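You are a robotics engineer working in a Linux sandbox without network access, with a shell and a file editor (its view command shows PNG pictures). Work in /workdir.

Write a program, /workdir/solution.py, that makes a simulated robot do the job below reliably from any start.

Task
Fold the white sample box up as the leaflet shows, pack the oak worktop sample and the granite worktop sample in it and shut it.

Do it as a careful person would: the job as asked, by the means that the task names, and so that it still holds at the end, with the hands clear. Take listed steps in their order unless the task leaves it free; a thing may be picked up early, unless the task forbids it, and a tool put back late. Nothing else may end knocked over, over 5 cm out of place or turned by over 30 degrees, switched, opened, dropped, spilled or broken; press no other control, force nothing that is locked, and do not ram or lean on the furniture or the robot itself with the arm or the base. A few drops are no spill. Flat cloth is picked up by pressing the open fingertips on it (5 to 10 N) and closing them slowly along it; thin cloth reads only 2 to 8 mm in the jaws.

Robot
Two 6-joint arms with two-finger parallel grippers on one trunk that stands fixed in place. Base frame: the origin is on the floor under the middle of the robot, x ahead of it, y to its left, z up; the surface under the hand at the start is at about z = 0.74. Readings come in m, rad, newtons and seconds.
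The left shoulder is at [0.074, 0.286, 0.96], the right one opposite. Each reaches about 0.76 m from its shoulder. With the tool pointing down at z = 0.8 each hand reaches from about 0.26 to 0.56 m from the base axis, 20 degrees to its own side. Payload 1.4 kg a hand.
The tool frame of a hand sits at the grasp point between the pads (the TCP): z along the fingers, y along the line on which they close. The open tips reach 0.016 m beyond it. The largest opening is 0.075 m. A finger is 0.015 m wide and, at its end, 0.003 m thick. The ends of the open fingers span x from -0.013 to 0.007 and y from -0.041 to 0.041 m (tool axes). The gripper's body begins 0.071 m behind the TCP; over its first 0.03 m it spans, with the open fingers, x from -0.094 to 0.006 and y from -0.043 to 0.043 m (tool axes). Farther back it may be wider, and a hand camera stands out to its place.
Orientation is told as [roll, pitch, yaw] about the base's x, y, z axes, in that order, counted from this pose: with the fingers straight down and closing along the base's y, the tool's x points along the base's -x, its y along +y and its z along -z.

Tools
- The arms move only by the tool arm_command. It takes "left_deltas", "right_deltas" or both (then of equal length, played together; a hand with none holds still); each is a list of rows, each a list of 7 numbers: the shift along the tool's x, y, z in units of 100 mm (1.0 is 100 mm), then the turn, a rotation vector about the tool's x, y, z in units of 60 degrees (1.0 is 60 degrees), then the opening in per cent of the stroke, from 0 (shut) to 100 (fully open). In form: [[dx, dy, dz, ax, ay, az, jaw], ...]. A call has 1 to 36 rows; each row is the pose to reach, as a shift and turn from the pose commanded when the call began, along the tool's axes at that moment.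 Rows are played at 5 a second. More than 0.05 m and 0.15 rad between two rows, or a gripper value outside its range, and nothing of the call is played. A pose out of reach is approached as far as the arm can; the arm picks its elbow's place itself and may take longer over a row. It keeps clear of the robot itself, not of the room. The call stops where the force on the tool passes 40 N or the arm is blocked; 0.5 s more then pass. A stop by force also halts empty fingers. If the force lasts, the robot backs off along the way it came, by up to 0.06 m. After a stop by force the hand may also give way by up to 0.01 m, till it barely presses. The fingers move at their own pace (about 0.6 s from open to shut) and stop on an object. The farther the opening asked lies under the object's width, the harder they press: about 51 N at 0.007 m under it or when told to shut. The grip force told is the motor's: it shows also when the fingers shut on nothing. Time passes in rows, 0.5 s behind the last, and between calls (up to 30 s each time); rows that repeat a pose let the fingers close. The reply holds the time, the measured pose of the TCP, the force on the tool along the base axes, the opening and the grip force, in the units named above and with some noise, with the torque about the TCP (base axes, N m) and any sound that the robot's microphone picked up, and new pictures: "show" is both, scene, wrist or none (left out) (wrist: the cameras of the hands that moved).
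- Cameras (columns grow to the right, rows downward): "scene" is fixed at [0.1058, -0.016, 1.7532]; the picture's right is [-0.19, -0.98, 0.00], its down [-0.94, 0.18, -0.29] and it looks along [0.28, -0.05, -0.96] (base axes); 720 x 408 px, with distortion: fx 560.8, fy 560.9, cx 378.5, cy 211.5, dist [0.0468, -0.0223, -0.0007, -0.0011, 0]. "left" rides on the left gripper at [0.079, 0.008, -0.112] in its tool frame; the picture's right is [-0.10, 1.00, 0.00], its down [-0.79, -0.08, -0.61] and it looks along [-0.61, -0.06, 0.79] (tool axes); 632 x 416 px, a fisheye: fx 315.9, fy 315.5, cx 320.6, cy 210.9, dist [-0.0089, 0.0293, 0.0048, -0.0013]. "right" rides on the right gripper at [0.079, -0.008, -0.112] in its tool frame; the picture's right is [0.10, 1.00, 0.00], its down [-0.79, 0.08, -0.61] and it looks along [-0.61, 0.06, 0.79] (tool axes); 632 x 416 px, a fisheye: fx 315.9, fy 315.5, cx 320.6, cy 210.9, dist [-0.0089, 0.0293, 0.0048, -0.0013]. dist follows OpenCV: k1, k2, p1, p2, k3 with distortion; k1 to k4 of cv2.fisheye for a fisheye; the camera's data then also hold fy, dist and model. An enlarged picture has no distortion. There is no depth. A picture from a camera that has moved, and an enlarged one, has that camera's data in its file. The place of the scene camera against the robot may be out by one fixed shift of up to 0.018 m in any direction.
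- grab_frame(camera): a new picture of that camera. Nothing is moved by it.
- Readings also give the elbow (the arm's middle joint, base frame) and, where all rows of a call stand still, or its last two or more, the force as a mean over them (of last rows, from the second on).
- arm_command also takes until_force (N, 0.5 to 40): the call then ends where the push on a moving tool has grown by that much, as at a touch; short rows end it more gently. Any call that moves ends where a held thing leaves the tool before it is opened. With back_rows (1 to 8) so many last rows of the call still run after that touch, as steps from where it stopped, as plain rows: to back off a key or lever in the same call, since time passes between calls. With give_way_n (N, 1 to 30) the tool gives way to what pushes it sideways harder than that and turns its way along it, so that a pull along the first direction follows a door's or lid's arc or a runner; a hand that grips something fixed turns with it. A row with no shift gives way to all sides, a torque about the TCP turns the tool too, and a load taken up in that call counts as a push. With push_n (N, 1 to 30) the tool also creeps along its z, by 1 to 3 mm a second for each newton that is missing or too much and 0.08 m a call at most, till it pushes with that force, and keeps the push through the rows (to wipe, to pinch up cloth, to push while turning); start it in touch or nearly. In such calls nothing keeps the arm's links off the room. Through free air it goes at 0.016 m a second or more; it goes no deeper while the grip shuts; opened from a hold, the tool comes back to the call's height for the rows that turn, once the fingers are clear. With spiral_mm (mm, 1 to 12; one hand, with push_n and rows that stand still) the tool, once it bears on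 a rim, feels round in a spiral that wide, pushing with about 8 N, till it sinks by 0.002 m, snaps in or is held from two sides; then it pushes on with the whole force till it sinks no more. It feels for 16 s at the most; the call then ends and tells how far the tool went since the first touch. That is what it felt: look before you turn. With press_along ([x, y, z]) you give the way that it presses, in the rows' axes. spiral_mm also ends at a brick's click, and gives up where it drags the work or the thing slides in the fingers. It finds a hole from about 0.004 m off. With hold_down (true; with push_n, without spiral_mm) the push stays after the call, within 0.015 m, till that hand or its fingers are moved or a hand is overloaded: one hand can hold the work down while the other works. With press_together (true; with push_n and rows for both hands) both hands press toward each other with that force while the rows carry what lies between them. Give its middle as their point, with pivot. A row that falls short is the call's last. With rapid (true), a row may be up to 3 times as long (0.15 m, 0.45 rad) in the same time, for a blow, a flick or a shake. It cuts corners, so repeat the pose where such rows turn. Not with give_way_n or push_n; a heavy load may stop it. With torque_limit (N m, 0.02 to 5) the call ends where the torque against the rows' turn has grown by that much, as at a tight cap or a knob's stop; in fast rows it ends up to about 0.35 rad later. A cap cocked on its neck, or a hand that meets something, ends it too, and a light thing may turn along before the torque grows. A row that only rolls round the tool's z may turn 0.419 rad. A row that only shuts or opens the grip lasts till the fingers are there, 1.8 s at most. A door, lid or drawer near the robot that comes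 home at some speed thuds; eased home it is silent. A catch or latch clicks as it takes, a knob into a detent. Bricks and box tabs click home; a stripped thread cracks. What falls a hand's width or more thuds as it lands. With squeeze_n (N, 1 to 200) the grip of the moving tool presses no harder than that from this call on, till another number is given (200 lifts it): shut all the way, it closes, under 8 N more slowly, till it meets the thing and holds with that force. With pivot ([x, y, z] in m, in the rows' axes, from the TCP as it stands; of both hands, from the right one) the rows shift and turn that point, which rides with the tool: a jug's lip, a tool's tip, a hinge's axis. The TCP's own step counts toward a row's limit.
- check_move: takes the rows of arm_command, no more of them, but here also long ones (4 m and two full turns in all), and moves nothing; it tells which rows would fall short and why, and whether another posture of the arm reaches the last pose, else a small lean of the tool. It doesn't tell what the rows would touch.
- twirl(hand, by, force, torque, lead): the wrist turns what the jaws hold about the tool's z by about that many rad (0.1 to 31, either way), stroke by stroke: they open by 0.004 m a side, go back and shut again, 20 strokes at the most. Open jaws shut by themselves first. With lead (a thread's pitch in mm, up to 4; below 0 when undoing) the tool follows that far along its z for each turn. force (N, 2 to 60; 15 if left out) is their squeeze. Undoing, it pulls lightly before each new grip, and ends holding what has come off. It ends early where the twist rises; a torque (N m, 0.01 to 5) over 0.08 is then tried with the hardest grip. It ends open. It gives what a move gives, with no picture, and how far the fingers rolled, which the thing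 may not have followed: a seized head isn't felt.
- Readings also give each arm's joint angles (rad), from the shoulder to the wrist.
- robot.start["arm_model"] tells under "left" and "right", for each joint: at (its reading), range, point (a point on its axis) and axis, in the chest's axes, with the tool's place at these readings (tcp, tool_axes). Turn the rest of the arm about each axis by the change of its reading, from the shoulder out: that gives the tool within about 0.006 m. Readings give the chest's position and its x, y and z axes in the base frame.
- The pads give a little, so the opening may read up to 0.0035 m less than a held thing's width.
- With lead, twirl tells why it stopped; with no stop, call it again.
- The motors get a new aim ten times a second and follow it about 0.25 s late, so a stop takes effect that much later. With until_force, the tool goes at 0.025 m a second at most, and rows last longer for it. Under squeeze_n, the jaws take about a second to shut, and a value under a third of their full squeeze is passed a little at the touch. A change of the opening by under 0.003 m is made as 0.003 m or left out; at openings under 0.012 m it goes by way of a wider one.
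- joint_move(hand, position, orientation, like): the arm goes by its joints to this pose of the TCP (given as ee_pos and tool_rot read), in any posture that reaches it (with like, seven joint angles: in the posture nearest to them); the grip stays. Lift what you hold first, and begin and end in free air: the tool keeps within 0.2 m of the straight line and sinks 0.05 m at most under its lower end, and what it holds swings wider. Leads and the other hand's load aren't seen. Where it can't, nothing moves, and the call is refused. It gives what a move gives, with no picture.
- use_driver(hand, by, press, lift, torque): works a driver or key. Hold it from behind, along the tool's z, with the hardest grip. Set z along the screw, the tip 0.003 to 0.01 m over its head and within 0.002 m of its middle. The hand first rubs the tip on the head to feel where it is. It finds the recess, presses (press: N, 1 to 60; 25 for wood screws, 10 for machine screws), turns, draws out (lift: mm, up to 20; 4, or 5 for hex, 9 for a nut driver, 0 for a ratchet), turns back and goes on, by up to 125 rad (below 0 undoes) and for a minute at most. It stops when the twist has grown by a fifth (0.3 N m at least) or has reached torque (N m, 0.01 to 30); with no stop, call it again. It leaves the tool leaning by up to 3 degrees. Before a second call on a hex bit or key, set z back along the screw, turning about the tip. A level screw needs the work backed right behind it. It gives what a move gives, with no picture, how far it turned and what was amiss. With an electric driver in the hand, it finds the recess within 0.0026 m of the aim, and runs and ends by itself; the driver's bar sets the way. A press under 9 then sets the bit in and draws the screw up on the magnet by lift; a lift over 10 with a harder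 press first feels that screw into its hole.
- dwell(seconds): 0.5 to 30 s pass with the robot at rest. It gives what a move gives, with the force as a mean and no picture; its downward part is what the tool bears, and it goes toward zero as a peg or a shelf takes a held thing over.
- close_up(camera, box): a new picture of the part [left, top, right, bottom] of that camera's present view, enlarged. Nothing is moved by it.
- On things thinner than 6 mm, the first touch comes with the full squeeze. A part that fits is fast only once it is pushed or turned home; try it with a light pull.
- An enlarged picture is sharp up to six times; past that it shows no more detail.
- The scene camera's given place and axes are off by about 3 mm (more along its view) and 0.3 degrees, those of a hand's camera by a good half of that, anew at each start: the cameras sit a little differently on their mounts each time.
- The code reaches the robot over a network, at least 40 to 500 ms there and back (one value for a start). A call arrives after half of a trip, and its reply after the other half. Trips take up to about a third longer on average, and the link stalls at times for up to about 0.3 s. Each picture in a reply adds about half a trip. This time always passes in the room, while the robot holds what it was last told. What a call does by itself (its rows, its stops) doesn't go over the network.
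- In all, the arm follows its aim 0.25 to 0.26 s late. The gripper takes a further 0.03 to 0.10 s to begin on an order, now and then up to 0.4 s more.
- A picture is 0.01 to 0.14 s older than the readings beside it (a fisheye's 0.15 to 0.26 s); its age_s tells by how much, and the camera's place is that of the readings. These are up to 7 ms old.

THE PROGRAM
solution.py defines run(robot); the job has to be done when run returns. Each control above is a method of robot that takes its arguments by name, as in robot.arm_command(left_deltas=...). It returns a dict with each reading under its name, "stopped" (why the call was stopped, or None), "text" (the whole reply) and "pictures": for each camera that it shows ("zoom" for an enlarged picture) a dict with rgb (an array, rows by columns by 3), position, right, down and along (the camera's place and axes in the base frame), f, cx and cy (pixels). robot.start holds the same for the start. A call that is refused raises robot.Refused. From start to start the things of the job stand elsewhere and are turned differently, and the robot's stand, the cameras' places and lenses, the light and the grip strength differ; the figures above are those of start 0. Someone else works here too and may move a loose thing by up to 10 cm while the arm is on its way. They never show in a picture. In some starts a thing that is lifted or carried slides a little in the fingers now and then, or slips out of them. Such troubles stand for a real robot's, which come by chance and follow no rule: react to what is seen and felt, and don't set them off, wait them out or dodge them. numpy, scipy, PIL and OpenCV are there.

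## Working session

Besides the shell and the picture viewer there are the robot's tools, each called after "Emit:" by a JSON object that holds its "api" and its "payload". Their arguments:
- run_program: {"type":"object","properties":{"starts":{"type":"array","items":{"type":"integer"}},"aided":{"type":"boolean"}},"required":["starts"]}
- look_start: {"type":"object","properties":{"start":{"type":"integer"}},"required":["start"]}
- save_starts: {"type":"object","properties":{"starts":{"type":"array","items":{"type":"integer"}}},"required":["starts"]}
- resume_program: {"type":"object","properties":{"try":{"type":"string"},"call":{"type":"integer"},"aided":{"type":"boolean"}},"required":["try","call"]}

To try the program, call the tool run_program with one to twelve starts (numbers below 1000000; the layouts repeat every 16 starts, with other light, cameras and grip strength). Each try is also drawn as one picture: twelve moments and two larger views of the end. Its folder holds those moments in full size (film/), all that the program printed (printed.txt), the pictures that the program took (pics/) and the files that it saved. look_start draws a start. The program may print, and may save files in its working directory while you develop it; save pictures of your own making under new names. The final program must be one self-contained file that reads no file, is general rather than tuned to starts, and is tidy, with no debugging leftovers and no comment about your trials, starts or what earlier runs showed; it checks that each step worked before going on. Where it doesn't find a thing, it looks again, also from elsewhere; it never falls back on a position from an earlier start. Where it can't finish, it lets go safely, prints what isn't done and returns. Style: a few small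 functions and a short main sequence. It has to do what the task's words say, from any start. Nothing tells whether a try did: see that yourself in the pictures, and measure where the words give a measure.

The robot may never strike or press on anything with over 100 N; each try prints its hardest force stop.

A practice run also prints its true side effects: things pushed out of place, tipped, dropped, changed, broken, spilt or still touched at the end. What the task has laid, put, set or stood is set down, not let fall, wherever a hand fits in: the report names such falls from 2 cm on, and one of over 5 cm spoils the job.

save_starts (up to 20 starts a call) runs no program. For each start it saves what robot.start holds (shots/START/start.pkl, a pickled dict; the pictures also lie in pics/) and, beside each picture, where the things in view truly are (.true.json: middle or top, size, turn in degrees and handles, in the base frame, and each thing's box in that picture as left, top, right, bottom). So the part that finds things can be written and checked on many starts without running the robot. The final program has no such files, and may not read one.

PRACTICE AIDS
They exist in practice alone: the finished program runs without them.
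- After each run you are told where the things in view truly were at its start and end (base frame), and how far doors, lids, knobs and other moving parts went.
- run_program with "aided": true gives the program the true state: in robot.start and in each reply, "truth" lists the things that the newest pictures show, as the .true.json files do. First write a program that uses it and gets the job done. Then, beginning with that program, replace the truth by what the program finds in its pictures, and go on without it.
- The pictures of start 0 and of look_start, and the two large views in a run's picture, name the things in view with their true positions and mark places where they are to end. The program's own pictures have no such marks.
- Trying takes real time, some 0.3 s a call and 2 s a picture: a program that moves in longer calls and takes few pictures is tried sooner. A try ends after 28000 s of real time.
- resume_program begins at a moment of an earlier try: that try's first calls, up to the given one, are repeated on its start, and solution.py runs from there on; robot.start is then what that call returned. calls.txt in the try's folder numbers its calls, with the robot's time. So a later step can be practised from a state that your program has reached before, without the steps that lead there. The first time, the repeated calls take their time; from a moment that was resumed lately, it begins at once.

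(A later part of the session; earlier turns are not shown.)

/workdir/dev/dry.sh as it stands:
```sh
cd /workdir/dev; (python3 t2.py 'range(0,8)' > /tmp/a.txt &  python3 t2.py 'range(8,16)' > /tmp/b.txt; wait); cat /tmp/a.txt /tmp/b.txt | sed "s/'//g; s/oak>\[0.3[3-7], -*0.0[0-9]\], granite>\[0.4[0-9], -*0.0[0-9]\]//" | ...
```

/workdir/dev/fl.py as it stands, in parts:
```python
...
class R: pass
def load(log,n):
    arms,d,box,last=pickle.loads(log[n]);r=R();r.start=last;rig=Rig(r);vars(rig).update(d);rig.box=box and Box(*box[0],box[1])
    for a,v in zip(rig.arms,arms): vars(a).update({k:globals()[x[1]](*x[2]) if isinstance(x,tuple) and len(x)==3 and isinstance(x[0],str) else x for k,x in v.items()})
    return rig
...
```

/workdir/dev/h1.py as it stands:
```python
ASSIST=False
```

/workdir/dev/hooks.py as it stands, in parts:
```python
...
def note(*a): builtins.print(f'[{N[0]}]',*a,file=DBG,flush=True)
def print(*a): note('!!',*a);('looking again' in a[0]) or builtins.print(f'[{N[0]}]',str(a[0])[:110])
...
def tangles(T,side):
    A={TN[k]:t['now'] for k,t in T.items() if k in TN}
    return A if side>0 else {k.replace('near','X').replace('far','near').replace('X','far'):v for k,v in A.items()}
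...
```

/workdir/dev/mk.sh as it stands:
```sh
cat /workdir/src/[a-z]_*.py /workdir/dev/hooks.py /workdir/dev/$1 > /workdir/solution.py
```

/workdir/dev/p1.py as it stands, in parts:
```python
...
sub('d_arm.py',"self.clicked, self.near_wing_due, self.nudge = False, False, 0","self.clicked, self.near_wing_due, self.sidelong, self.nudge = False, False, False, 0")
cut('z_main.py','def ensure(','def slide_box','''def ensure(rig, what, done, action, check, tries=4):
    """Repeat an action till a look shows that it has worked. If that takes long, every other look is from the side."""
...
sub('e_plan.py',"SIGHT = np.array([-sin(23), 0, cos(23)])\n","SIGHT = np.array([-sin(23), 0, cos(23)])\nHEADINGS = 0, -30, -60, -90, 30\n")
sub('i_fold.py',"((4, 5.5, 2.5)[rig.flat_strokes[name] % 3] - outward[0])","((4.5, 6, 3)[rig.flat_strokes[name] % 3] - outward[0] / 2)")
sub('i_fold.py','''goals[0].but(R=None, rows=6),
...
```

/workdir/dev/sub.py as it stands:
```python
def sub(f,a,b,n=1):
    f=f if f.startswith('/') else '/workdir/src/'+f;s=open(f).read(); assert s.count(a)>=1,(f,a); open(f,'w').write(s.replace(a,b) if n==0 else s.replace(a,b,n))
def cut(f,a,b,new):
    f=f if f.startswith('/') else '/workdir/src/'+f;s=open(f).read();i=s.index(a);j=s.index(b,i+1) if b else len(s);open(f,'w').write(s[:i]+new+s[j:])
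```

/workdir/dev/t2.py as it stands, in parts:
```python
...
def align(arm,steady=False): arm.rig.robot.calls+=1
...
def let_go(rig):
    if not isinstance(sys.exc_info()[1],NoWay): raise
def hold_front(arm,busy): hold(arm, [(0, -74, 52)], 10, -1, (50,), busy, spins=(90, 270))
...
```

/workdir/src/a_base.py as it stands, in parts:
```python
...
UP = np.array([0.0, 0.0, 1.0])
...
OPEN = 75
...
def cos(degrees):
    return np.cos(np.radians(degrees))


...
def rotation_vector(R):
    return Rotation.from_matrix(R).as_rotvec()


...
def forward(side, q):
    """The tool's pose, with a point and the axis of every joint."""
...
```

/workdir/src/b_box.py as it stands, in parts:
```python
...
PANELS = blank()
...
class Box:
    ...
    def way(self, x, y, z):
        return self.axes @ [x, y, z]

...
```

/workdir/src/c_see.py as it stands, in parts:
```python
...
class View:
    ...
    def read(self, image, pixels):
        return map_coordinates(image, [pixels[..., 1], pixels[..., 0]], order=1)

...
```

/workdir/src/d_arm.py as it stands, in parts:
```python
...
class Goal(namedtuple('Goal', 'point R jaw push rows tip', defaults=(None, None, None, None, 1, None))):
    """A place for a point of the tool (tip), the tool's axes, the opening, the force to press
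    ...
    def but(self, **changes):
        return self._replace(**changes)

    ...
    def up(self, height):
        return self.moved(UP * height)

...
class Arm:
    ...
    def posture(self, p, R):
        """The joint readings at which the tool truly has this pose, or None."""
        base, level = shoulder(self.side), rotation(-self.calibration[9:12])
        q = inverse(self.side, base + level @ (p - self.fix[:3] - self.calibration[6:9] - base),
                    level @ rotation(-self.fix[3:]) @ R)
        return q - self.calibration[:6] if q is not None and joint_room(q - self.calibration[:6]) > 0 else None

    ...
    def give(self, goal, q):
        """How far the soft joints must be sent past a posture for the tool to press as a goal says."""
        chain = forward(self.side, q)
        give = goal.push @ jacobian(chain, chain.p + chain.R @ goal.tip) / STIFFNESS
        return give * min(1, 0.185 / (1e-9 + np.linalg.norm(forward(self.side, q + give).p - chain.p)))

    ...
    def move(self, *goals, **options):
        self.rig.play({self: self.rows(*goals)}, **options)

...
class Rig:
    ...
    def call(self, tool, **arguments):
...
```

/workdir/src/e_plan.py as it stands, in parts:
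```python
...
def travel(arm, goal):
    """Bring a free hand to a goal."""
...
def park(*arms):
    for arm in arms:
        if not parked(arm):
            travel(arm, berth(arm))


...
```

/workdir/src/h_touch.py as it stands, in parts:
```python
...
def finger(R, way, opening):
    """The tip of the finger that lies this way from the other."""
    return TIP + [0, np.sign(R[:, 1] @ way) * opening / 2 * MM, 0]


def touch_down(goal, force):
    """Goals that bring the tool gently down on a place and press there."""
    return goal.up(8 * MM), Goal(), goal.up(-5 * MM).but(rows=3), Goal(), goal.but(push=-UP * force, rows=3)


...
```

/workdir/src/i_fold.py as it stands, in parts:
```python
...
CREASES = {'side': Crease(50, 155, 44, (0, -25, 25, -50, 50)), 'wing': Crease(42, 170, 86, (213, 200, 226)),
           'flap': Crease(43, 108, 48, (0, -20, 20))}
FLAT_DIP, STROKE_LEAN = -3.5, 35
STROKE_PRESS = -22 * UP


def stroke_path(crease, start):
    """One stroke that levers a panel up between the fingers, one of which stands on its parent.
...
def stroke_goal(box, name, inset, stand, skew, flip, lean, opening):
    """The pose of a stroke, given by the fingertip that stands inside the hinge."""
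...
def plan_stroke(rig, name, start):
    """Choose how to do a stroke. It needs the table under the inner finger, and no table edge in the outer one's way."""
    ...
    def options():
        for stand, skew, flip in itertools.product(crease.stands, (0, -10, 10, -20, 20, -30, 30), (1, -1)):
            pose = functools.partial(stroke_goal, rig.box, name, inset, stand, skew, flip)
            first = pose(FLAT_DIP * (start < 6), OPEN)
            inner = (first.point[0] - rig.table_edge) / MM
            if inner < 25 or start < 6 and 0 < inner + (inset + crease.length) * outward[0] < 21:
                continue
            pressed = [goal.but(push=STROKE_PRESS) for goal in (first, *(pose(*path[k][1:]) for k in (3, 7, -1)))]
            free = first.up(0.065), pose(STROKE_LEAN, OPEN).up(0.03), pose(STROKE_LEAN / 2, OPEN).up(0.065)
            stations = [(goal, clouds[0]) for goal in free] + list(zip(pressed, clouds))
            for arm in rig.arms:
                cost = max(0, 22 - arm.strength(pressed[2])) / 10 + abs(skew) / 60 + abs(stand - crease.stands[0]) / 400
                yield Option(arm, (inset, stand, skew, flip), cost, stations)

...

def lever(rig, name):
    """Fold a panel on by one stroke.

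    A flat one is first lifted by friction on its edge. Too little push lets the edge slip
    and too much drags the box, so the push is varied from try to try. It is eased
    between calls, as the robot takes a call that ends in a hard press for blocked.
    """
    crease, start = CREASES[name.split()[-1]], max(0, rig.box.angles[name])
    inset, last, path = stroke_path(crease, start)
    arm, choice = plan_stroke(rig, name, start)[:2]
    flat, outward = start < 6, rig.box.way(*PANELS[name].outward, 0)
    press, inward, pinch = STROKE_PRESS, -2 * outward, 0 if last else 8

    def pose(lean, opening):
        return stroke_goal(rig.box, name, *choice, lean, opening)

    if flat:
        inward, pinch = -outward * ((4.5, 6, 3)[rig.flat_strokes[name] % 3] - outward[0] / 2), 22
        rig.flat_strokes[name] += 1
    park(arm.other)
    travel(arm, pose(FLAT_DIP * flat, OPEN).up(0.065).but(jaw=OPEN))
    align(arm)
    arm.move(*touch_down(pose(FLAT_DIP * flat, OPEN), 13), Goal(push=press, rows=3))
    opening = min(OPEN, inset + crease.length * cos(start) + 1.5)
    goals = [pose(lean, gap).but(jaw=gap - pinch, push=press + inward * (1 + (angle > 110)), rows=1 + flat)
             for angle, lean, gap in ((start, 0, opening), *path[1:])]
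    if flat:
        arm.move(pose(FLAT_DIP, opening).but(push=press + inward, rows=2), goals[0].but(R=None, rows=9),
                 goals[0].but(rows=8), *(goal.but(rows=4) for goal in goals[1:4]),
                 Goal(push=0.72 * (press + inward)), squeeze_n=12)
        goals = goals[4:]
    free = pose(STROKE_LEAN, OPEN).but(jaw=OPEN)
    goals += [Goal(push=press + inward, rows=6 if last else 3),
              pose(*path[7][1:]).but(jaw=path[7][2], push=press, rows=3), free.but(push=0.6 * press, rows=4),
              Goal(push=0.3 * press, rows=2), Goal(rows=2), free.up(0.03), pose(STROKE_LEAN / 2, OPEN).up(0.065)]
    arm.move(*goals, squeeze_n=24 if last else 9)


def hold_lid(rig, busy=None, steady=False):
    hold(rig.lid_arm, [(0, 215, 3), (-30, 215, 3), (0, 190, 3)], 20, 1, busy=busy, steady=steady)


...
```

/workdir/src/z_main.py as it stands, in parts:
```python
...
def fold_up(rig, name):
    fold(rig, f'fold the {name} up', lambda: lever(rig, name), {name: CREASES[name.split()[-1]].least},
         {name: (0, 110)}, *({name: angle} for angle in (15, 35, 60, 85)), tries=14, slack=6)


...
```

```bash
cd /workdir/dev; cat > h2.py <<'E'
FROM=('143_start17',121);WATCH=();ASSIST=False
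def state_line(arm,name):
    rig=arm.rig;B=rig.box;p,Rm=arm.pose();o=arm.opening();w=B.way(*PANELS[name].outward,0);h=PANELS[name].hinge
    t=[p+Rm@finger(Rm,s*w,o) for s in (-1,1)];F=np.array(rig.last[arm.name+'_force']);g=rig.last[arm.name+'_grasp_force']
    rig.call('grab_frame',camera='scene');A=tangles(TRUTH[0],B.lid_side)
    return f"[in {(t[0]-B.centre)@w*1e3-h:.0f} dz{(t[1][2]-t[0][2])*1e3:.1f} o{o:.0f} g{g:.0f} F{F@w:.0f},{F[2]:.0f} a={A[name]} x{TRUTH[0]['box']['centre'][0]*1e3:.0f}]"
def probe(rig,name,dip=-3.5,push=4,squeeze=12,rows=8,slow=8,N=22,end=10):
    crease=CREASES[name.split()[-1]];inset,last,path=stroke_path(crease,0)
    arm,choice=plan_stroke(rig,name,0)[:2];outward=rig.box.way(*PANELS[name].outward,0);press=-N*UP;inward=-outward*push
    def pose(lean,opening): return stroke_goal(rig.box,name,*choice,lean,opening)
    park(arm.other);travel(arm,pose(dip,OPEN).up(0.065).but(jaw=OPEN));align(arm)
    arm.move(*touch_down(pose(dip,OPEN),13),Goal(push=press*0.8,rows=3));out=[state_line(arm,name)[-8:]]
    opening=inset+crease.length+1.5
    def g(lean,rows): return pose(lean,opening).but(jaw=opening-22,push=press+inward,rows=rows)
    arm.move(pose(dip,opening).but(push=press+inward,rows=2),g(dip,6),g(0,slow),g(end,rows),Goal(push=0.68*(press+inward)),squeeze_n=squeeze);out.append(state_line(arm,name))
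    arm.move(g(2,3),pose(2,OPEN).but(jaw=OPEN,push=press,rows=4),Goal(push=0.3*press,rows=3),Goal(rows=2),pose(0,OPEN).up(0.065))
    note(arm.name,choice[1:],*out)
def main(rig):
    for kw in ({},dict(rows=2,slow=3),dict(squeeze=16),dict(dip=-6),dict(squeeze=8),dict(push=8),dict(push=0),dict(dip=-6,squeeze=16),dict(N=17),{}):
        note(kw)
        try: probe(rig,'far side',**kw)
        except Setback as e: note('setback',str(e)[:60]);let_go(rig)
E
sh mk.sh h2.py; sed -i 's/^    if not isinstance(sys.exc_info()\[1\],NoWay): raise/    if sys.exc_info()[1] and not isinstance(sys.exc_info()[1],NoWay): raise/' t2.py; grep -n "^FINGER\|^TIP\|^CARD" -A3 ../src/a_base.py ../src/b_box.py | cut -c1-200
```

```text
../src/a_base.py:24:TIP = np.array([-3, 0, 16]) * MM
../src/a_base.py-25-OPEN = 75
../src/a_base.py-26-
../src/a_base.py-27-
--
../src/b_box.py:3:CARD = 2.8
../src/b_box.py-4-Panel = namedtuple('Panel', 'parent hinge outward outline')
../src/b_box.py-5-
../src/b_box.py-6-
```

Emit:
{"api": "resume_program", "payload": {"try": "143_start17", "call": 121, "aided": true}}

```text
start 17: the program ran to its end; ended at 677 s after 71 calls; force stops 0; side effects: none; picture: runs/147_start17/film.png
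truly, at the start (base frame, m): white sample box middle [0.524, 0.003, 0.741], turned 29.0 degrees; oak worktop sample middle [0.46, 0.45, 0.75], turned 71.0 degrees; white sample box inside top [0.523, 0.004, 0.743], turned 29.0 degrees; granite worktop sample middle [0.559, -0.318, 0.75], turned 174.0 degrees; white sample box left lid wing middle [0.339, 0.13, 0.741], turned to 0.0 degrees (shut 90.0, open 0.0); white sample box lid flap middle [0.385, 0.256, 0.741], turned to 0.0 degrees (shut 90.0, open 0.0); white sample box lid middle [0.429, 0.176, 0.741], turned to -0.0 degrees (shut 90.0, open 0.0); white sample box left back ear middle [0.378, 0.038, 0.741], turned to 0.0 degrees (shut 90.0, open 0.0); white sample box back wall middle [0.475, 0.092, 0.741], turned to -0.0 degrees (shut 90.0, open 0.0); white sample box right lid wing middle [0.516, 0.227, 0.741], turned to 0.0 degrees (shut 90.0, open 0.0); white sample box right back ear middle [0.573, 0.144, 0.741], turned to 0.0 degrees (shut 90.0, open 0.0); white sample box left side middle [0.427, -0.051, 0.741], turned to 0.0 degrees (shut 90.0, open 0.0); white sample box right side middle [0.621, 0.056, 0.741], turned to 0.0 degrees (shut 90.0, open 0.0); white sample box left front ear middle [0.476, -0.141, 0.741], turned to -0.0 degrees (shut 90.0, open 0.0); white sample box front wall middle [0.573, -0.086, 0.741], turned to -0.0 degrees (shut 90.0, open 0.0); white sample box wall top middle [0.586, -0.11, 0.741], turned to -0.0 degrees (shut 90.0, open 0.0)
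truly, at the end (base frame, m): white sample box middle [0.408, -0.029, 0.741], turned -2.0 degrees; oak worktop sample middle [0.46, 0.45, 0.75], turned 71.0 degrees; white sample box inside top [0.408, -0.027, 0.743], turned -2.0 degrees; granite worktop sample middle [0.464, -0.431, 0.75], turned 90.0 degrees; white sample box right front ear middle [0.515, -0.136, 0.744], turned to 0.2 degrees (shut 90.0, open 0.0); white sample box right side middle [0.519, -0.033, 0.744], turned to 5.8 degrees (shut 90.0, open 0.0); white sample box front wall middle [0.404, -0.13, 0.742], turned to 0.1 degrees (shut 90.0, open 0.0); white sample box wall top middle [0.403, -0.158, 0.742], turned to -0.0 degrees (shut 90.0, open 0.0); white sample box inner wall middle [0.402, -0.185, 0.742], turned to -0.0 degrees (shut 90.0, open 0.0); white sample box right back ear middle [0.523, 0.067, 0.744], turned to 0.4 degrees (shut 90.0, open 0.0); white sample box back wall middle [0.412, 0.072, 0.742], turned to 0.0 degrees (shut 90.0, open 0.0); white sample box left side middle [0.32, -0.026, 0.766], turned to 87.7 degrees (shut 90.0, open 0.0); white sample box left front ear middle [0.307, -0.126, 0.766], turned to -20.3 degrees (shut 90.0, open 0.0); white sample box left back ear middle [0.315, 0.074, 0.766], turned to -20.5 degrees (shut 90.0, open 0.0); white sample box right lid wing middle [0.516, 0.167, 0.742], turned to 0.4 degrees (shut 90.0, open 0.0); white sample box lid middle [0.415, 0.168, 0.742], turned to -0.0 degrees (shut 90.0, open 0.0)
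truly, parts that move: white sample box left lid wing turns from 90 (shut) to 0 (open) degrees: 0 at the start, 0 to 0.1 on the way, 0.1 at the end; white sample box lid flap turns from 90 (shut) to 0 (open) degrees: 0 at the start, 0 to 0.1 on the way, 0.1 at the end; white sample box lid turns from 90 (shut) to 0 (open) degrees: -0 at the start, -0.1 to -0 on the way, -0 at the end; white sample box left back ear turns from 90 (shut) to 0 (open) degrees: 0 at the start, -20.7 to 0 on the way, -20.5 at the end; white sample box back wall turns from 90 (shut) to 0 (open) degrees: -0 at the start, -0 to 0.1 on the way, 0 at the end; white sample box right lid wing turns from 90 (shut) to 0 (open) degrees: 0 at the start, 0 to 0.4 on the way, 0.4 at the end; white sample box right back ear turns from 90 (shut) to 0 (open) degrees: 0 at the start, 0 to 0.5 on the way, 0.4 at the end; white sample box left side turns from 90 (shut) to 0 (open) degrees: 0 at the start, 0 to 88.8 on the way, 87.7 at the end
```

```bash
cd /workdir; cut -c1-150 runs/147_start17/dbg.txt | grep -v "align\|swing"
```

```text
[121] {}
[128] right (-50, 20, -1) .0 x434] [in -15 dz6.6 o46 g0 F3,12 a=0.0 x436]
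[128] {'rows': 2, 'slow': 3}
[135] right (-25, 30, -1) .2 x435] [in -19 dz5.4 o46 g0 F2,12 a=0.1 x435]
[135] {'squeeze': 16}
[142] right (-25, 30, -1) .2 x433] [in -9 dz8.8 o50 g6 F2,12 a=0.1 x431]
[142] {'dip': -6}
[149] right (-50, 20, -1) .3 x428] [in -5 dz9.4 o50 g8 F7,12 a=15.3 x431]
[149] {'squeeze': 8}
[156] right (-50, 20, -1) .6 x428] [in -14 dz9.9 o58 g7 F5,11 a=15.7 x429]
[156] {'push': 8}
[163] right (-50, 20, -1) .1 x429] [in -29 dz4.6 o50 g9 F5,14 a=9.3 x410]
[163] {'push': 0}
[170] right (-50, 20, -1) .3 x409] [in -6 dz8.7 o48 g0 F2,12 a=2.5 x411]
[170] {'dip': -6, 'squeeze': 16}
[177] right (-50, 20, -1) .5 x409] [in -3 dz9.0 o47 g7 F3,10 a=15.3 x411]
[177] {'N': 17}
[184] right (-50, 20, -1) .7 x408] [in -16 dz6.6 o47 g0 F5,8 a=2.8 x407]
[184] {}
[192] right (-50, 20, 1) .8 x405] [in -16 dz10.0 o60 g8 F5,12 a=18.3 x408]
[192] real 191
```

```bash
cd /workdir/dev; cat > blk2.py <<'E'
from fl import *
import glob
np.set_printoptions(precision=3)
for run in sorted(sum((glob.glob(f'/workdir/runs/{b}_start*') for b in sys.argv[1:]),[])):
    log=pickle.load(open(f'{run}/log.pkl','rb'));dbg=open(f'{run}/dbg.txt').read()
    for n in [int(m[1]) for m in re.finditer(r'\[(\d+)\] STOP[^\n]*blocked',dbg)][:3]:
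        r=load(log,n-1);arm=r.arms[1];g=arm.aim;q=arm.posture(g.tcp,g.R);out=[]
        for push in (g.push,g.push*[0,0,1],g.push*[0,0,0.9],g.push*0.72,g.push*[0,0,0.8]):
            a,b=forward(-1,q),forward(-1,q+arm.give(g.but(push=push),q));out.append(f'{np.linalg.norm(a.p-b.p):.3f}/{np.linalg.norm(rotation_vector(a.R@b.R.T)):.3f}')
        print(run[-11:],n,g.push.round(1),*out)
E
python3 blk2.py 143 145
```

```text
143_start17 125 [ -3.   -0.2 -22. ] 0.155/0.450 0.135/0.376 0.122/0.338 0.113/0.323 0.109/0.300
143_start17 136 [ -4.5  -0.2 -22. ] 0.165/0.491 0.135/0.378 0.122/0.340 0.120/0.353 0.109/0.302
143_start17 147 [ -1.5  -0.  -22. ] 0.145/0.418 0.135/0.382 0.122/0.344 0.105/0.300 0.109/0.305
143_start26 137 [ -3.   -0.1 -22. ] 0.135/0.401 0.114/0.319 0.103/0.287 0.098/0.288 0.091/0.255
143_start26 148 [ -4.5  -0.2 -22. ] 0.146/0.445 0.114/0.321 0.103/0.289 0.107/0.320 0.092/0.256
143_start30 134 [ -4.5  -0.3 -22. ] 0.153/0.465 0.124/0.359 0.112/0.323 0.112/0.334 0.100/0.287
143_start30 161 [ -4.5  -0.3 -22. ] 0.154/0.467 0.125/0.360 0.113/0.324 0.112/0.335 0.100/0.288
143_start30 188 [ -4.5  -0.2 -22. ] 0.155/0.468 0.126/0.362 0.113/0.326 0.113/0.336 0.101/0.289
/143_start9 71 [ -4.5   0.2 -22. ] 0.147/0.425 0.124/0.342 0.111/0.308 0.107/0.305 0.099/0.273
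/143_start9 90 [ -3.    0.1 -22. ] 0.139/0.396 0.124/0.344 0.112/0.309 0.101/0.284 0.099/0.274
145_start17 149 [ -4.   -0.1 -15.8] 0.126/0.374 0.098/0.274 0.089/0.246 0.092/0.269 0.079/0.219
```

```bash
cd /workdir/dev; cat > p2.py <<'E'
exec(open('sub.py').read())
cut('i_fold.py','def lever(','def hold_lid','''def lever(rig, name):
    """Fold a panel on by one stroke, made in one call, as a call that ends in a hard press counts as blocked.

    A flat panel is first lifted by friction on its edge. Too little dip or push lets the
    edge slip and too much drags the box, so they are varied from try to try.
    """
    crease, start = CREASES[name.split()[-1]], max(0, rig.box.angles[name])
    inset, last, path = stroke_path(crease, start)
    arm, choice = plan_stroke(rig, name, start)[:2]
    flat, outward, press = start < 6, rig.box.way(*PANELS[name].outward, 0), STROKE_PRESS
    dip, push = FLAT_STROKES[rig.flat_strokes[name] % len(FLAT_STROKES)] if flat else (0, 2)
    inward, opening = -outward * (push - flat * outward[0] / 2), min(OPEN, inset + crease.length * cos(start) + 1.5)
    rig.flat_strokes[name] += flat

    def pose(lean, gap):
        return stroke_goal(rig.box, name, *choice, lean, gap)

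    park(arm.other)
    travel(arm, pose(dip, OPEN).up(0.065).but(jaw=OPEN))
    align(arm)
    arm.move(*touch_down(pose(dip, OPEN), 13), Goal(push=press, rows=3))
    pinch = 22 if flat else 0 if last else 8
    goals = [pose(lean, gap).but(jaw=gap - pinch, push=press + inward * (1 + (angle > 110)))
             for angle, lean, gap in ((start, 0, opening), *path[1:])]
    eased = pose(*path[7][1:]).but(jaw=path[7][2], push=press)
    if flat:
        goals = [pose(dip, opening).but(push=press + inward, rows=2), goals[0].but(R=None, rows=6),
                 *(goal.but(rows=rows) for goal, rows in zip(goals, (7, 3, 3, 2, 2, 2, 2, 2))), eased.but(rows=2)]
    else:
        goals += [Goal(push=press + inward, rows=6 if last else 3), eased.but(rows=3)]
    free = pose(STROKE_LEAN, OPEN).but(jaw=OPEN)
    arm.move(*goals, free.but(push=0.6 * press, rows=3), Goal(push=0.3 * press, rows=3), Goal(rows=2), free.up(0.03),
             pose(STROKE_LEAN / 2, OPEN).up(0.065), squeeze_n=24 if last else 9 + flat)


''')
sub('i_fold.py','''FLAT_DIP, STROKE_LEAN = -3.5, 35
STROKE_PRESS = -22 * UP
''','''STROKE_LEAN, STROKE_PRESS = 35, -22 * UP
# For a flat panel: the lean that dips the outer finger to the table, and the push inwards.
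FLAT_STROKES = (-5, 4.5), (-6.5, 5.5), (-3.5, 4.5), (-5.5, 3)
''')
sub('i_fold.py',"first = pose(FLAT_DIP * (start < 6), OPEN)","first = pose(FLAT_STROKES[0][0] * (start < 6), OPEN)")
sub('z_main.py',"tries=14, slack=6)","tries=20, slack=6)")
E
python3 p2.py; cat > h2.py <<'E'
FROM=('143_start17',121);WATCH=();ASSIST=False
def main(rig):
    fold_up(rig,'far side')
E
sh mk.sh h2.py; sh dry.sh
```

```text
0 ok [oak>[0.41, 0.38], fold_ear:0.7, oak>[0.33, -0.03], granite>[0.4, -0.03]] 354 4218 10
1 ok [plan_stroke:0.6, granite>[0.45, -0.46], fold_ear:0.7, oak>[0.38, -0.03], granite>[0.45, -0.03]] 339 3944 10
2 ok [oak>[0.41, 0.48], granite>[0.45, -0.44], fold_ear:0.7, ] 350 4061 11
3 ok [oak>[0.41, 0.38], fold_ear:0.7, ] 330 3902 11
4 ok [plan_stroke:0.6, granite>[0.41, -0.46], fold_ear:0.7, oak>[0.33, -0.03], granite>[0.4, -0.03]] 349 4124 12
5 ok [oak>[0.41, 0.38], fold_ear:0.7, ] 332 4025 13
6 ok [oak>[0.41, 0.38], fold_ear:0.7, ] 334 4003 14
7 ok [oak>[0.41, 0.38], granite>[0.41, -0.46], fold_ear:0.7, ] 337 4065 15
8 ok [plan_stroke:-0.6, fold_ear:0.7, ] 322 3937 9
9 ok [NO plan_stroke, oak>[0.41, 0.38], fold_ear:0.7, ] 347 4184 10
10 ok [NO plan_stroke, oak>[0.41, 0.38], fold_ear:0.7, NO plan_stroke, ] 345 4054 11
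11 ok [oak>[0.41, 0.38], fold_ear:0.7, ] 343 4029 11
12 ok [oak>[0.41, 0.44], fold_ear:0.7, oak>[0.41, 0.03], granite>[0.34, 0.03]] 344 4083 12
13 ok [NO plan_stroke, granite>[0.45, -0.44], fold_ear:0.7, oak>[0.32, -0.03], granite>[0.39, -0.03]] 352 4221 14
14 ok [granite>[0.41, -0.46], fold_ear:0.7, ] 339 3981 13
15 ok [granite>[0.41, -0.46], fold_ear:0.7, NO plan_carry, drag[ 0.6  0.2 90. ], plan_carry:0.2, ] 330 3900 14
```

Emit:
{"api": "resume_program", "payload": {"try": "143_start17", "call": 121, "aided": true}}

```text
start 17: the program ran to its end; ended at 849 s after 117 calls; force stops 0; side effects: none; picture: runs/148_start17/film.png
truly, at the start (base frame, m): white sample box middle [0.524, 0.003, 0.741], turned 29.0 degrees; oak worktop sample middle [0.46, 0.45, 0.75], turned 71.0 degrees; white sample box inside top [0.523, 0.004, 0.743], turned 29.0 degrees; granite worktop sample middle [0.559, -0.318, 0.75], turned 174.0 degrees; white sample box left lid wing middle [0.339, 0.13, 0.741], turned to 0.0 degrees (shut 90.0, open 0.0); white sample box lid flap middle [0.385, 0.256, 0.741], turned to 0.0 degrees (shut 90.0, open 0.0); white sample box lid middle [0.429, 0.176, 0.741], turned to -0.0 degrees (shut 90.0, open 0.0); white sample box left back ear middle [0.378, 0.038, 0.741], turned to 0.0 degrees (shut 90.0, open 0.0); white sample box back wall middle [0.475, 0.092, 0.741], turned to -0.0 degrees (shut 90.0, open 0.0); white sample box right lid wing middle [0.516, 0.227, 0.741], turned to 0.0 degrees (shut 90.0, open 0.0); white sample box right back ear middle [0.573, 0.144, 0.741], turned to 0.0 degrees (shut 90.0, open 0.0); white sample box left side middle [0.427, -0.051, 0.741], turned to 0.0 degrees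 (shut 90.0, open 0.0); white sample box right side middle [0.621, 0.056, 0.741], turned to 0.0 degrees (shut 90.0, open 0.0); white sample box left front ear middle [0.476, -0.141, 0.741], turned to -0.0 degrees (shut 90.0, open 0.0); white sample box front wall middle [0.573, -0.086, 0.741], turned to -0.0 degrees (shut 90.0, open 0.0); white sample box wall top middle [0.586, -0.11, 0.741], turned to -0.0 degrees (shut 90.0, open 0.0)
truly, at the end (base frame, m): white sample box middle [0.428, -0.035, 0.741], turned 3.0 degrees; oak worktop sample middle [0.46, 0.45, 0.75], turned 71.0 degrees; white sample box inside top [0.428, -0.033, 0.743], turned 3.0 degrees; granite worktop sample middle [0.464, -0.431, 0.75], turned 90.0 degrees; white sample box left side middle [0.339, -0.04, 0.766], turned to 84.9 degrees (shut 90.0, open 0.0); white sample box left front ear middle [0.334, -0.141, 0.765], turned to -20.3 degrees (shut 90.0, open 0.0); white sample box right side middle [0.527, -0.03, 0.762], turned to 57.3 degrees (shut 90.0, open 0.0); white sample box front wall middle [0.433, -0.136, 0.742], turned to 0.2 degrees (shut 90.0, open 0.0); white sample box wall top middle [0.434, -0.164, 0.742], turned to -0.1 degrees (shut 90.0, open 0.0); white sample box left back ear middle [0.324, 0.059, 0.765], turned to -20.5 degrees (shut 90.0, open 0.0); white sample box right front ear middle [0.532, -0.132, 0.762], turned to 0.2 degrees (shut 90.0, open 0.0); white sample box back wall middle [0.423, 0.066, 0.741], turned to 0.0 degrees (shut 90.0, open 0.0); white sample box inner wall middle [0.436, -0.191, 0.742], turned to -0.0 degrees (shut 90.0, open 0.0); white sample box right back ear middle [0.522, 0.071, 0.762], turned to 0.3 degrees (shut 90.0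, open 0.0); white sample box lid middle [0.418, 0.162, 0.741], turned to 0.0 degrees (shut 90.0, open 0.0); white sample box lid flap middle [0.413, 0.253, 0.742], turned to 0.1 degrees (shut 90.0, open 0.0)
truly, parts that move: white sample box left lid wing turns from 90 (shut) to 0 (open) degrees: 0 at the start, 0 to 0.1 on the way, 0.1 at the end; white sample box lid flap turns from 90 (shut) to 0 (open) degrees: 0 at the start, 0 to 0.1 on the way, 0.1 at the end; white sample box lid turns from 90 (shut) to 0 (open) degrees: -0 at the start, -0.1 to 0.2 on the way, 0 at the end; white sample box left back ear turns from 90 (shut) to 0 (open) degrees: 0 at the start, -20.7 to 0 on the way, -20.5 at the end; white sample box back wall turns from 90 (shut) to 0 (open) degrees: -0 at the start, -0.3 to 0.1 on the way, 0 at the end; white sample box right lid wing turns from 90 (shut) to 0 (open) degrees: 0 at the start, 0 to 0.4 on the way, 0.4 at the end; white sample box right back ear turns from 90 (shut) to 0 (open) degrees: 0 at the start, 0 to 0.5 on the way, 0.3 at the end; white sample box left side turns from 90 (shut) to 0 (open) degrees: 0 at the start, 0 to 88.8 on the way, 84.9 at the end
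```

```bash
cd /workdir; cut -c1-150 runs/148_start17/dbg.txt | grep -v "align\|swing"; cut -c1-100 runs/148_start17/calls.txt | tail -32 | head -10
```

```text
[129] see fs=0/0 moved [-12.1   0.8  -2. ] err [-6.4  3.1] 0.1 0.75 0.57
[133] STOP stopped in row 36 (right hand): the arm was blocked (hand on something outside); the comma ['move', 'play', 'play']
[133] !! fold the far side up: stopped in row 36 (right hand): the arm was blocked (hand on something outside); the commanded pose is now the measured
[140] see fs=0/0 moved [-1.4 -1.7 -0.2] err [-6.6  2.9] -0.5 1.00 0.81
[148] see fs=0/0 moved [-2.1 -2.7  0.5] err [-5.6  2.7] 0.6 1.00 0.80
[156] see fs=0/0 moved [-6.8 -0.4 -1.6] err [-6.7  2.4] -0.3 1.00 0.81
[163] see  moved [18.8  0.1  4.6] err [-7.3  1.4] 0.2 0.82 0.85
[171] see fs=-0/0 moved [-11.9  -1.5  -1.4] err [-5.9  2.5] -0.3 1.00 0.83
[179] see fs=3/3 moved [ 0.9  0.2 -0.4] err [-6.1  2.9] 0.2 1.00 0.82
[187] see fs=3/4 moved [-6.7 -1.9 -1.4] err [-5.8  3. ] 0.5 1.00 0.82
[194] see  moved [25.2  4.1  3.9] err [-6.1  2. ] 0.1 0.85 0.87
[202] see fs=4/5 moved [-4.1 -1.4 -0.3] err [-6.8  2.5] -0.5 0.99 0.84
[210] see fs=8/8 moved [-20.4  -2.   -0.4] err [-6.1  2.9] -0.2 1.00 0.80
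[217] see  moved [28.3  0.7  1.9] err [-6.2  2.5] 0.3 0.89 0.87
[224] see fs=24/25 moved [-0.9  0.3  0.2] err [-6.5  2.5] 0.3 0.99 0.87
[231] see fs=39/39 moved [0.1 1.3 0.4] err [-6.2  2.7] 0.3 1.00 0.87
[238] see fs=59/57 moved [-2.2 -0.3 -0.1] err [-6.3  2.7] -0.1 0.99 0.85
[238] real 320
207 747.5 s arm_command
208 751.9 s arm_command
209 752.2 s grab_frame
210 752.8 s grab_frame
211 759.8 s arm_command
212 760.1 s grab_frame
213 764.1 s arm_command
214 769.3 s arm_command
215 774.0 s arm_command
216 774.3 s grab_frame
```

```bash
cd /workdir/dev; cat > h2.py <<'E'
CANDS=[('143_start17',121),('143_start30',130)];WATCH=();ASSIST=False
_run=run
def run(robot):
    global FROM
    def gap(c): return np.abs(np.array(pickle.loads(pickle.load(open(f'/workdir/runs/{c[0]}/log.pkl','rb'))[c[1]])[3]['right_ee_pos'])-robot.start['right_ee_pos']).sum()
    FROM=min(CANDS,key=gap);_run(robot)
def state_line(arm,name):
    rig=arm.rig;B=rig.box;p,Rm=arm.pose();o=arm.opening();w=B.way(*PANELS[name].outward,0);h=PANELS[name].hinge
    t=[p+Rm@finger(Rm,s*w,o) for s in (-1,1)];F=np.array(rig.last[arm.name+'_force']);g=rig.last[arm.name+'_grasp_force']
    rig.call('grab_frame',camera='scene');A=tangles(TRUTH[0],B.lid_side)
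    return f"[in {(t[0]-B.centre)@w*1e3-h:.0f} dz{(t[1][2]-t[0][2])*1e3:.1f} o{o:.0f} g{g:.0f} F{F@w:.0f},{F[2]:.0f} a={A[name]} x{TRUTH[0]['box']['centre'][0]*1e3:.0f}]"
def probe(rig,name,dip=-3.5,push=4,squeeze=8,rows=4,slow=8,N=22,end=5):
    crease=CREASES[name.split()[-1]];inset,last,path=stroke_path(crease,0)
    arm,choice=plan_stroke(rig,name,0)[:2];outward=rig.box.way(*PANELS[name].outward,0);press=-N*UP;inward=-outward*push
    def pose(lean,opening): return stroke_goal(rig.box,name,*choice,lean,opening)
    park(arm.other);travel(arm,pose(dip,OPEN).up(0.065).but(jaw=OPEN));align(arm)
    arm.move(*touch_down(pose(dip,OPEN),13),Goal(push=press*0.9,rows=3));out=[state_line(arm,name).split(' o')[0]+']']
    opening=inset+crease.length+1.5
    def g(lean,rows): return pose(lean,opening).but(jaw=opening-22,push=press+inward,rows=rows)
    arm.move(pose(dip,opening).but(push=press+inward,rows=2),g(dip,6),g(0,slow),g(end,rows),Goal(push=0.85*press),squeeze_n=squeeze);out.append(state_line(arm,name))
    arm.move(g(2,3),pose(2,OPEN).but(jaw=OPEN,push=press,rows=4),Goal(push=0.3*press,rows=3),Goal(rows=2),pose(0,OPEN).up(0.065))
    return choice[1:],*out
def main(rig):
    for kw in ({},dict(squeeze=12),dict(squeeze=6),dict(dip=-4.5),{},dict(push=2),dict(squeeze=12),dict(dip=-5.5),dict(push=6),{}):
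        try: note(kw,*probe(rig,'far side',**kw))
        except Setback as e: note(kw,'setback',str(e)[:60]);let_go(rig)
E
sed -i 's/^FLAT_STROKES = .*/FLAT_STROKES = (-3.5, 4.5), (-4.5, 6), (-3.5, 3)/' ../src/i_fold.py; sh mk.sh h2.py
```

```text
(no output)
```

Emit:
{"api": "resume_program", "payload": {"try": "143_start17", "call": 121, "aided": true}}

```text
start 17: the program ran to its end; ended at 687 s after 70 calls; force stops 0; side effects: none; picture: runs/149_start17/film.png
truly, at the start (base frame, m): white sample box middle [0.524, 0.003, 0.741], turned 29.0 degrees; oak worktop sample middle [0.46, 0.45, 0.75], turned 71.0 degrees; white sample box inside top [0.523, 0.004, 0.743], turned 29.0 degrees; granite worktop sample middle [0.559, -0.318, 0.75], turned 174.0 degrees; white sample box left lid wing middle [0.339, 0.13, 0.741], turned to 0.0 degrees (shut 90.0, open 0.0); white sample box lid flap middle [0.385, 0.256, 0.741], turned to 0.0 degrees (shut 90.0, open 0.0); white sample box lid middle [0.429, 0.176, 0.741], turned to -0.0 degrees (shut 90.0, open 0.0); white sample box left back ear middle [0.378, 0.038, 0.741], turned to 0.0 degrees (shut 90.0, open 0.0); white sample box back wall middle [0.475, 0.092, 0.741], turned to -0.0 degrees (shut 90.0, open 0.0); white sample box right lid wing middle [0.516, 0.227, 0.741], turned to 0.0 degrees (shut 90.0, open 0.0); white sample box right back ear middle [0.573, 0.144, 0.741], turned to 0.0 degrees (shut 90.0, open 0.0); white sample box left side middle [0.427, -0.051, 0.741], turned to 0.0 degrees (shut 90.0, open 0.0); white sample box right side middle [0.621, 0.056, 0.741], turned to 0.0 degrees (shut 90.0, open 0.0); white sample box left front ear middle [0.476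, -0.141, 0.741], turned to -0.0 degrees (shut 90.0, open 0.0); white sample box front wall middle [0.573, -0.086, 0.741], turned to -0.0 degrees (shut 90.0, open 0.0); white sample box wall top middle [0.586, -0.11, 0.741], turned to -0.0 degrees (shut 90.0, open 0.0)
truly, at the end (base frame, m): white sample box middle [0.437, -0.036, 0.741], turned 2.0 degrees; oak worktop sample middle [0.46, 0.45, 0.75], turned 71.0 degrees; white sample box inside top [0.437, -0.034, 0.743], turned 2.0 degrees; granite worktop sample middle [0.464, -0.431, 0.75], turned 90.0 degrees; white sample box right side middle [0.548, -0.032, 0.742], turned to 0.9 degrees (shut 90.0, open 0.0); white sample box right front ear middle [0.551, -0.134, 0.742], turned to 0.4 degrees (shut 90.0, open 0.0); white sample box right back ear middle [0.544, 0.069, 0.742], turned to 0.3 degrees (shut 90.0, open 0.0); white sample box front wall middle [0.44, -0.137, 0.742], turned to 0.2 degrees (shut 90.0, open 0.0); white sample box wall top middle [0.441, -0.165, 0.742], turned to -0.0 degrees (shut 90.0, open 0.0); white sample box back wall middle [0.433, 0.065, 0.742], turned to 0.0 degrees (shut 90.0, open 0.0); white sample box inner wall middle [0.442, -0.193, 0.742], turned to -0.0 degrees (shut 90.0, open 0.0); white sample box left side middle [0.349, -0.039, 0.766], turned to 88.0 degrees (shut 90.0, open 0.0); white sample box left front ear middle [0.343, -0.14, 0.766], turned to -20.3 degrees (shut 90.0, open 0.0); white sample box right lid wing middle [0.53, 0.168, 0.742], turned to 0.2 degrees (shut 90.0, open 0.0); white sample box left back ear middle [0.336, 0.059, 0.766], turned to -20.5 degrees (shut 90.0, open 0.0); white sample box lid middle [0.429, 0.161, 0.742], turned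 to -0.1 degrees (shut 90.0, open 0.0)
truly, parts that move: white sample box left lid wing turns from 90 (shut) to 0 (open) degrees: 0 at the start, 0 to 0.1 on the way, 0.1 at the end; white sample box lid flap turns from 90 (shut) to 0 (open) degrees: 0 at the start, 0 to 0.1 on the way, 0.1 at the end; white sample box lid turns from 90 (shut) to 0 (open) degrees: -0 at the start, -0.1 to -0 on the way, -0.1 at the end; white sample box left back ear turns from 90 (shut) to 0 (open) degrees: 0 at the start, -20.7 to 0 on the way, -20.5 at the end; white sample box back wall turns from 90 (shut) to 0 (open) degrees: -0 at the start, -0 to 0.1 on the way, 0 at the end; white sample box right lid wing turns from 90 (shut) to 0 (open) degrees: 0 at the start, 0 to 0.2 on the way, 0.2 at the end; white sample box right back ear turns from 90 (shut) to 0 (open) degrees: 0 at the start, 0 to 0.4 on the way, 0.3 at the end; white sample box left side turns from 90 (shut) to 0 (open) degrees: 0 at the start, 0 to 88.8 on the way, 88 at the end
```

Emit:
{"api": "resume_program", "payload": {"try": "143_start30", "call": 130, "aided": true}}

```text
start 30: the program ran to its end; ended at 753 s after 70 calls; force stops 0; side effects: none; picture: runs/150_start30/film.png
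truly, at the start (base frame, m): white sample box middle [0.458, 0.014, 0.741], turned 32.0 degrees; oak worktop sample middle [0.394, 0.396, 0.75], turned 167.0 degrees; white sample box inside top [0.457, 0.016, 0.743], turned 32.0 degrees; granite worktop sample middle [0.455, -0.303, 0.75], turned -41.0 degrees; white sample box left lid wing middle [0.267, 0.132, 0.741], turned to 0.0 degrees (shut 90.0, open 0.0); white sample box lid middle [0.354, 0.182, 0.741], turned to -0.0 degrees (shut 90.0, open 0.0); white sample box left front ear middle [0.417, -0.131, 0.741], turned to -0.0 degrees (shut 90.0, open 0.0); white sample box left back ear middle [0.31, 0.042, 0.741], turned to 0.0 degrees (shut 90.0, open 0.0); white sample box back wall middle [0.404, 0.1, 0.741], turned to -0.0 degrees (shut 90.0, open 0.0); white sample box left side middle [0.363, -0.044, 0.741], turned to 0.0 degrees (shut 90.0, open 0.0); white sample box lid flap middle [0.306, 0.26, 0.741], turned to 0.0 degrees (shut 90.0, open 0.0); white sample box right lid wing middle [0.438, 0.238, 0.741], turned to 0.0 degrees (shut 90.0, open 0.0); white sample box front wall middle [0.511, -0.072, 0.741], turned to -0.0 degrees (shut 90.0, open 0.0); white sample box wall top middle [0.525, -0.096, 0.741], turned to -0.0 degrees (shut 90.0, open 0.0); white sample box inner wall middle [0.54, -0.119, 0.741], turned to -0.0 degrees (shut 90.0, open 0.0); white sample box right back ear middle [0.499, 0.158, 0.741], turned to 0.0 degrees (shut 90.0, open 0.0)
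truly, at the end (base frame, m): white sample box middle [0.417, -0.027, 0.741], turned 4.0 degrees; oak worktop sample middle [0.394, 0.396, 0.75], turned 167.0 degrees; white sample box inside top [0.417, -0.025, 0.743], turned 4.0 degrees; granite worktop sample middle [0.495, -0.439, 0.75], turned -91.0 degrees; white sample box right side middle [0.528, -0.019, 0.742], turned to 0.8 degrees (shut 90.0, open 0.0); white sample box right front ear middle [0.535, -0.121, 0.742], turned to 0.1 degrees (shut 90.0, open 0.0); white sample box front wall middle [0.425, -0.128, 0.742], turned to 0.1 degrees (shut 90.0, open 0.0); white sample box wall top middle [0.427, -0.156, 0.742], turned to -0.0 degrees (shut 90.0, open 0.0); white sample box right back ear middle [0.52, 0.082, 0.742], turned to 0.0 degrees (shut 90.0, open 0.0); white sample box inner wall middle [0.429, -0.183, 0.742], turned to -0.0 degrees (shut 90.0, open 0.0); white sample box back wall middle [0.41, 0.074, 0.741], turned to 0.0 degrees (shut 90.0, open 0.0); white sample box left side middle [0.33, -0.034, 0.766], turned to 88.3 degrees (shut 90.0, open 0.0); white sample box left front ear middle [0.327, -0.134, 0.766], turned to -21.9 degrees (shut 90.0, open 0.0); white sample box left back ear middle [0.312, 0.064, 0.766], turned to -22.1 degrees (shut 90.0, open 0.0); white sample box right lid wing middle [0.503, 0.18, 0.742], turned to 0.1 degrees (shut 90.0, open 0.0); white sample box lid flap middle [0.396, 0.261, 0.742], turned to 0.1 degrees (shut 90.0, open 0.0)
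truly, parts that move: white sample box left lid wing turns from 90 (shut) to 0 (open) degrees: 0 at the start, 0 to 0 on the way, 0 at the end; white sample box lid turns from 90 (shut) to 0 (open) degrees: -0 at the start, -0.1 to -0 on the way, -0 at the end; white sample box left front ear turns from 90 (shut) to 0 (open) degrees: -0 at the start, -22.2 to -0 on the way, -21.9 at the end; white sample box left back ear turns from 90 (shut) to 0 (open) degrees: 0 at the start, -22.4 to 0 on the way, -22.1 at the end; white sample box back wall turns from 90 (shut) to 0 (open) degrees: -0 at the start, -0 to 0.1 on the way, 0 at the end; white sample box left side turns from 90 (shut) to 0 (open) degrees: 0 at the start, 0 to 89.1 on the way, 88.3 at the end; white sample box lid flap turns from 90 (shut) to 0 (open) degrees: 0 at the start, 0 to 0.1 on the way, 0.1 at the end; white sample box right lid wing turns from 90 (shut) to 0 (open) degrees: 0 at the start, 0 to 0.1 on the way, 0.1 at the end
```

```bash
cd /workdir; cat runs/149_start17/dbg.txt runs/150_start30/dbg.txt | cut -c1-150 | grep -v "align\|swing\|STOP"
```

```text
[128] {} (-50, 20, -1) [in -18 dz-3.5] [in -14 dz5.2 o60 g8 F-1,14 a=9.2 x436]
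[135] {'squeeze': 12} (-25, 30, -1) [in -17 dz-3.3] [in -16 dz5.1 o61 g8 F1,15 a=9.9 x436]
[142] {'squeeze': 6} (-25, 30, -1) [in -14 dz-2.8] [in -13 dz5.0 o58 g8 F1,16 a=9.5 x436]
[149] {'dip': -4.5} (-25, 30, -1) [in -15 dz-3.1] [in -13 dz5.2 o59 g5 F0,16 a=9.9 x437]
[156] {} (-25, 30, -1) [in -15 dz-2.9] [in -14 dz5.0 o60 g6 F1,15 a=9.9 x438]
[163] {'push': 2} (-25, 30, -1) [in -15 dz-3.0] [in -15 dz5.2 o60 g6 F1,15 a=10.0 x439]
[170] {'squeeze': 12} (-25, 30, -1) [in -16 dz-3.0] [in -17 dz5.0 o61 g8 F-1,15 a=9.8 x439]
[177] {'dip': -5.5} (-25, 30, -1) [in -12 dz-3.4] [in -10 dz5.7 o56 g9 F-3,14 a=10.8 x442]
[184] {'push': 6} (-25, 30, -1) [in -17 dz-3.2] [in -20 dz4.0 o62 g6 F1,16 a=8.4 x438]
[191] {} (-25, 30, -1) [in -14 dz-3.0] [in -16 dz5.1 o60 g5 F-0,15 a=9.7 x438]
[191] real 225
[137] {} (-50, 20, -1) [in -17 dz-3.0] [in -16 dz5.8 o65 g6 F4,16 a=8.8 x406]
[144] {'squeeze': 12} (-50, 20, -1) [in -17 dz-3.0] [in -15 dz5.7 o64 g9 F-1,17 a=10.6 x407]
[151] {'squeeze': 6} (-50, 20, -1) [in -17 dz-2.8] [in -14 dz5.9 o63 g8 F0,16 a=9.5 x408]
[158] {'dip': -4.5} (-50, 20, -1) [in -15 dz-4.0] [in -8 dz6.4 o58 g6 F2,16 a=10.9 x411]
[165] {} (-50, 20, -1) [in -15 dz-2.9] [in -13 dz6.1 o63 g5 F4,16 a=9.7 x411]
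[172] {'push': 2} (-50, 20, -1) [in -18 dz-3.1] [in -15 dz6.0 o64 g8 F-0,17 a=10.8 x412]
[179] {'squeeze': 12} (-50, 20, -1) [in -16 dz-3.1] [in -13 dz6.3 o62 g8 F2,16 a=11.0 x414]
[186] {'dip': -5.5} (-50, 20, -1) [in -17 dz-5.6] [in -5 dz6.5 o57 g8 F4,14 a=10.5 x417]
[193] {'push': 6} (-50, 20, -1) [in -18 dz-3.1] [in -12 dz5.7 o61 g9 F-0,17 a=10.5 x417]
[200] {} (-50, 20, -1) [in -16 dz-3.0] [in -12 dz6.1 o62 g9 F3,16 a=10.9 x417]
[200] real 246
```

```bash
cd /workdir/dev; python3 - <<'E'
s=open('h2.py').read();s=s[:s.index('def probe')]+'''
def probe(rig,name,dip=-3.5,push=4,squeeze=9,rows=2,N=22,more=0,steps=(10,15,20,25,35)):
    crease=CREASES[name.split()[-1]];inset,last,path=stroke_path(crease,0);inset+=more
    arm,choice=plan_stroke(rig,name,0)[:2];choice=(inset,*choice[1:]);outward=rig.box.way(*PANELS[name].outward,0);press=-N*UP;inward=-outward*push
    def pose(lean,opening): return stroke_goal(rig.box,name,*choice,lean,opening)
    park(arm.other);travel(arm,pose(dip,OPEN).up(0.065).but(jaw=OPEN));align(arm)
    arm.move(*touch_down(pose(dip,OPEN),13),Goal(push=-20*UP,rows=3));note(choice,state_line(arm,name))
    opening=inset+crease.length+1.5
    def g(lean,rows): return pose(lean,opening).but(jaw=opening-22,push=press+inward,rows=rows)
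    arm.move(pose(dip,opening).but(push=press+inward,rows=2),g(dip,6),g(0,8),g(5,4),Goal(push=-20*UP),squeeze_n=squeeze);note(5,state_line(arm,name))
    for lean in steps:
        arm.move(g(lean,rows),Goal(push=-20*UP));note(lean,state_line(arm,name))
        if arm.opening()<48: break
    arm.move(pose(lean,OPEN).but(jaw=OPEN,push=0.6*press,rows=4),Goal(push=0.3*press,rows=3),Goal(rows=2),pose(lean,OPEN).up(0.065))
    rig.call('grab_frame',camera='scene');return tangles(TRUTH[0],rig.box.lid_side)[name]
def main(rig):
    for kw in ({},dict(more=3),dict(more=3,N=26)):
        try:
            a=probe(rig,'far side',**kw);note(kw,a)
            if a>5: break
        except Setback as e: note(kw,'setback',str(e)[:60]);let_go(rig)
'''
open('h2.py','w').write(s)
E
sh mk.sh h2.py
```

```text
(no output)
```

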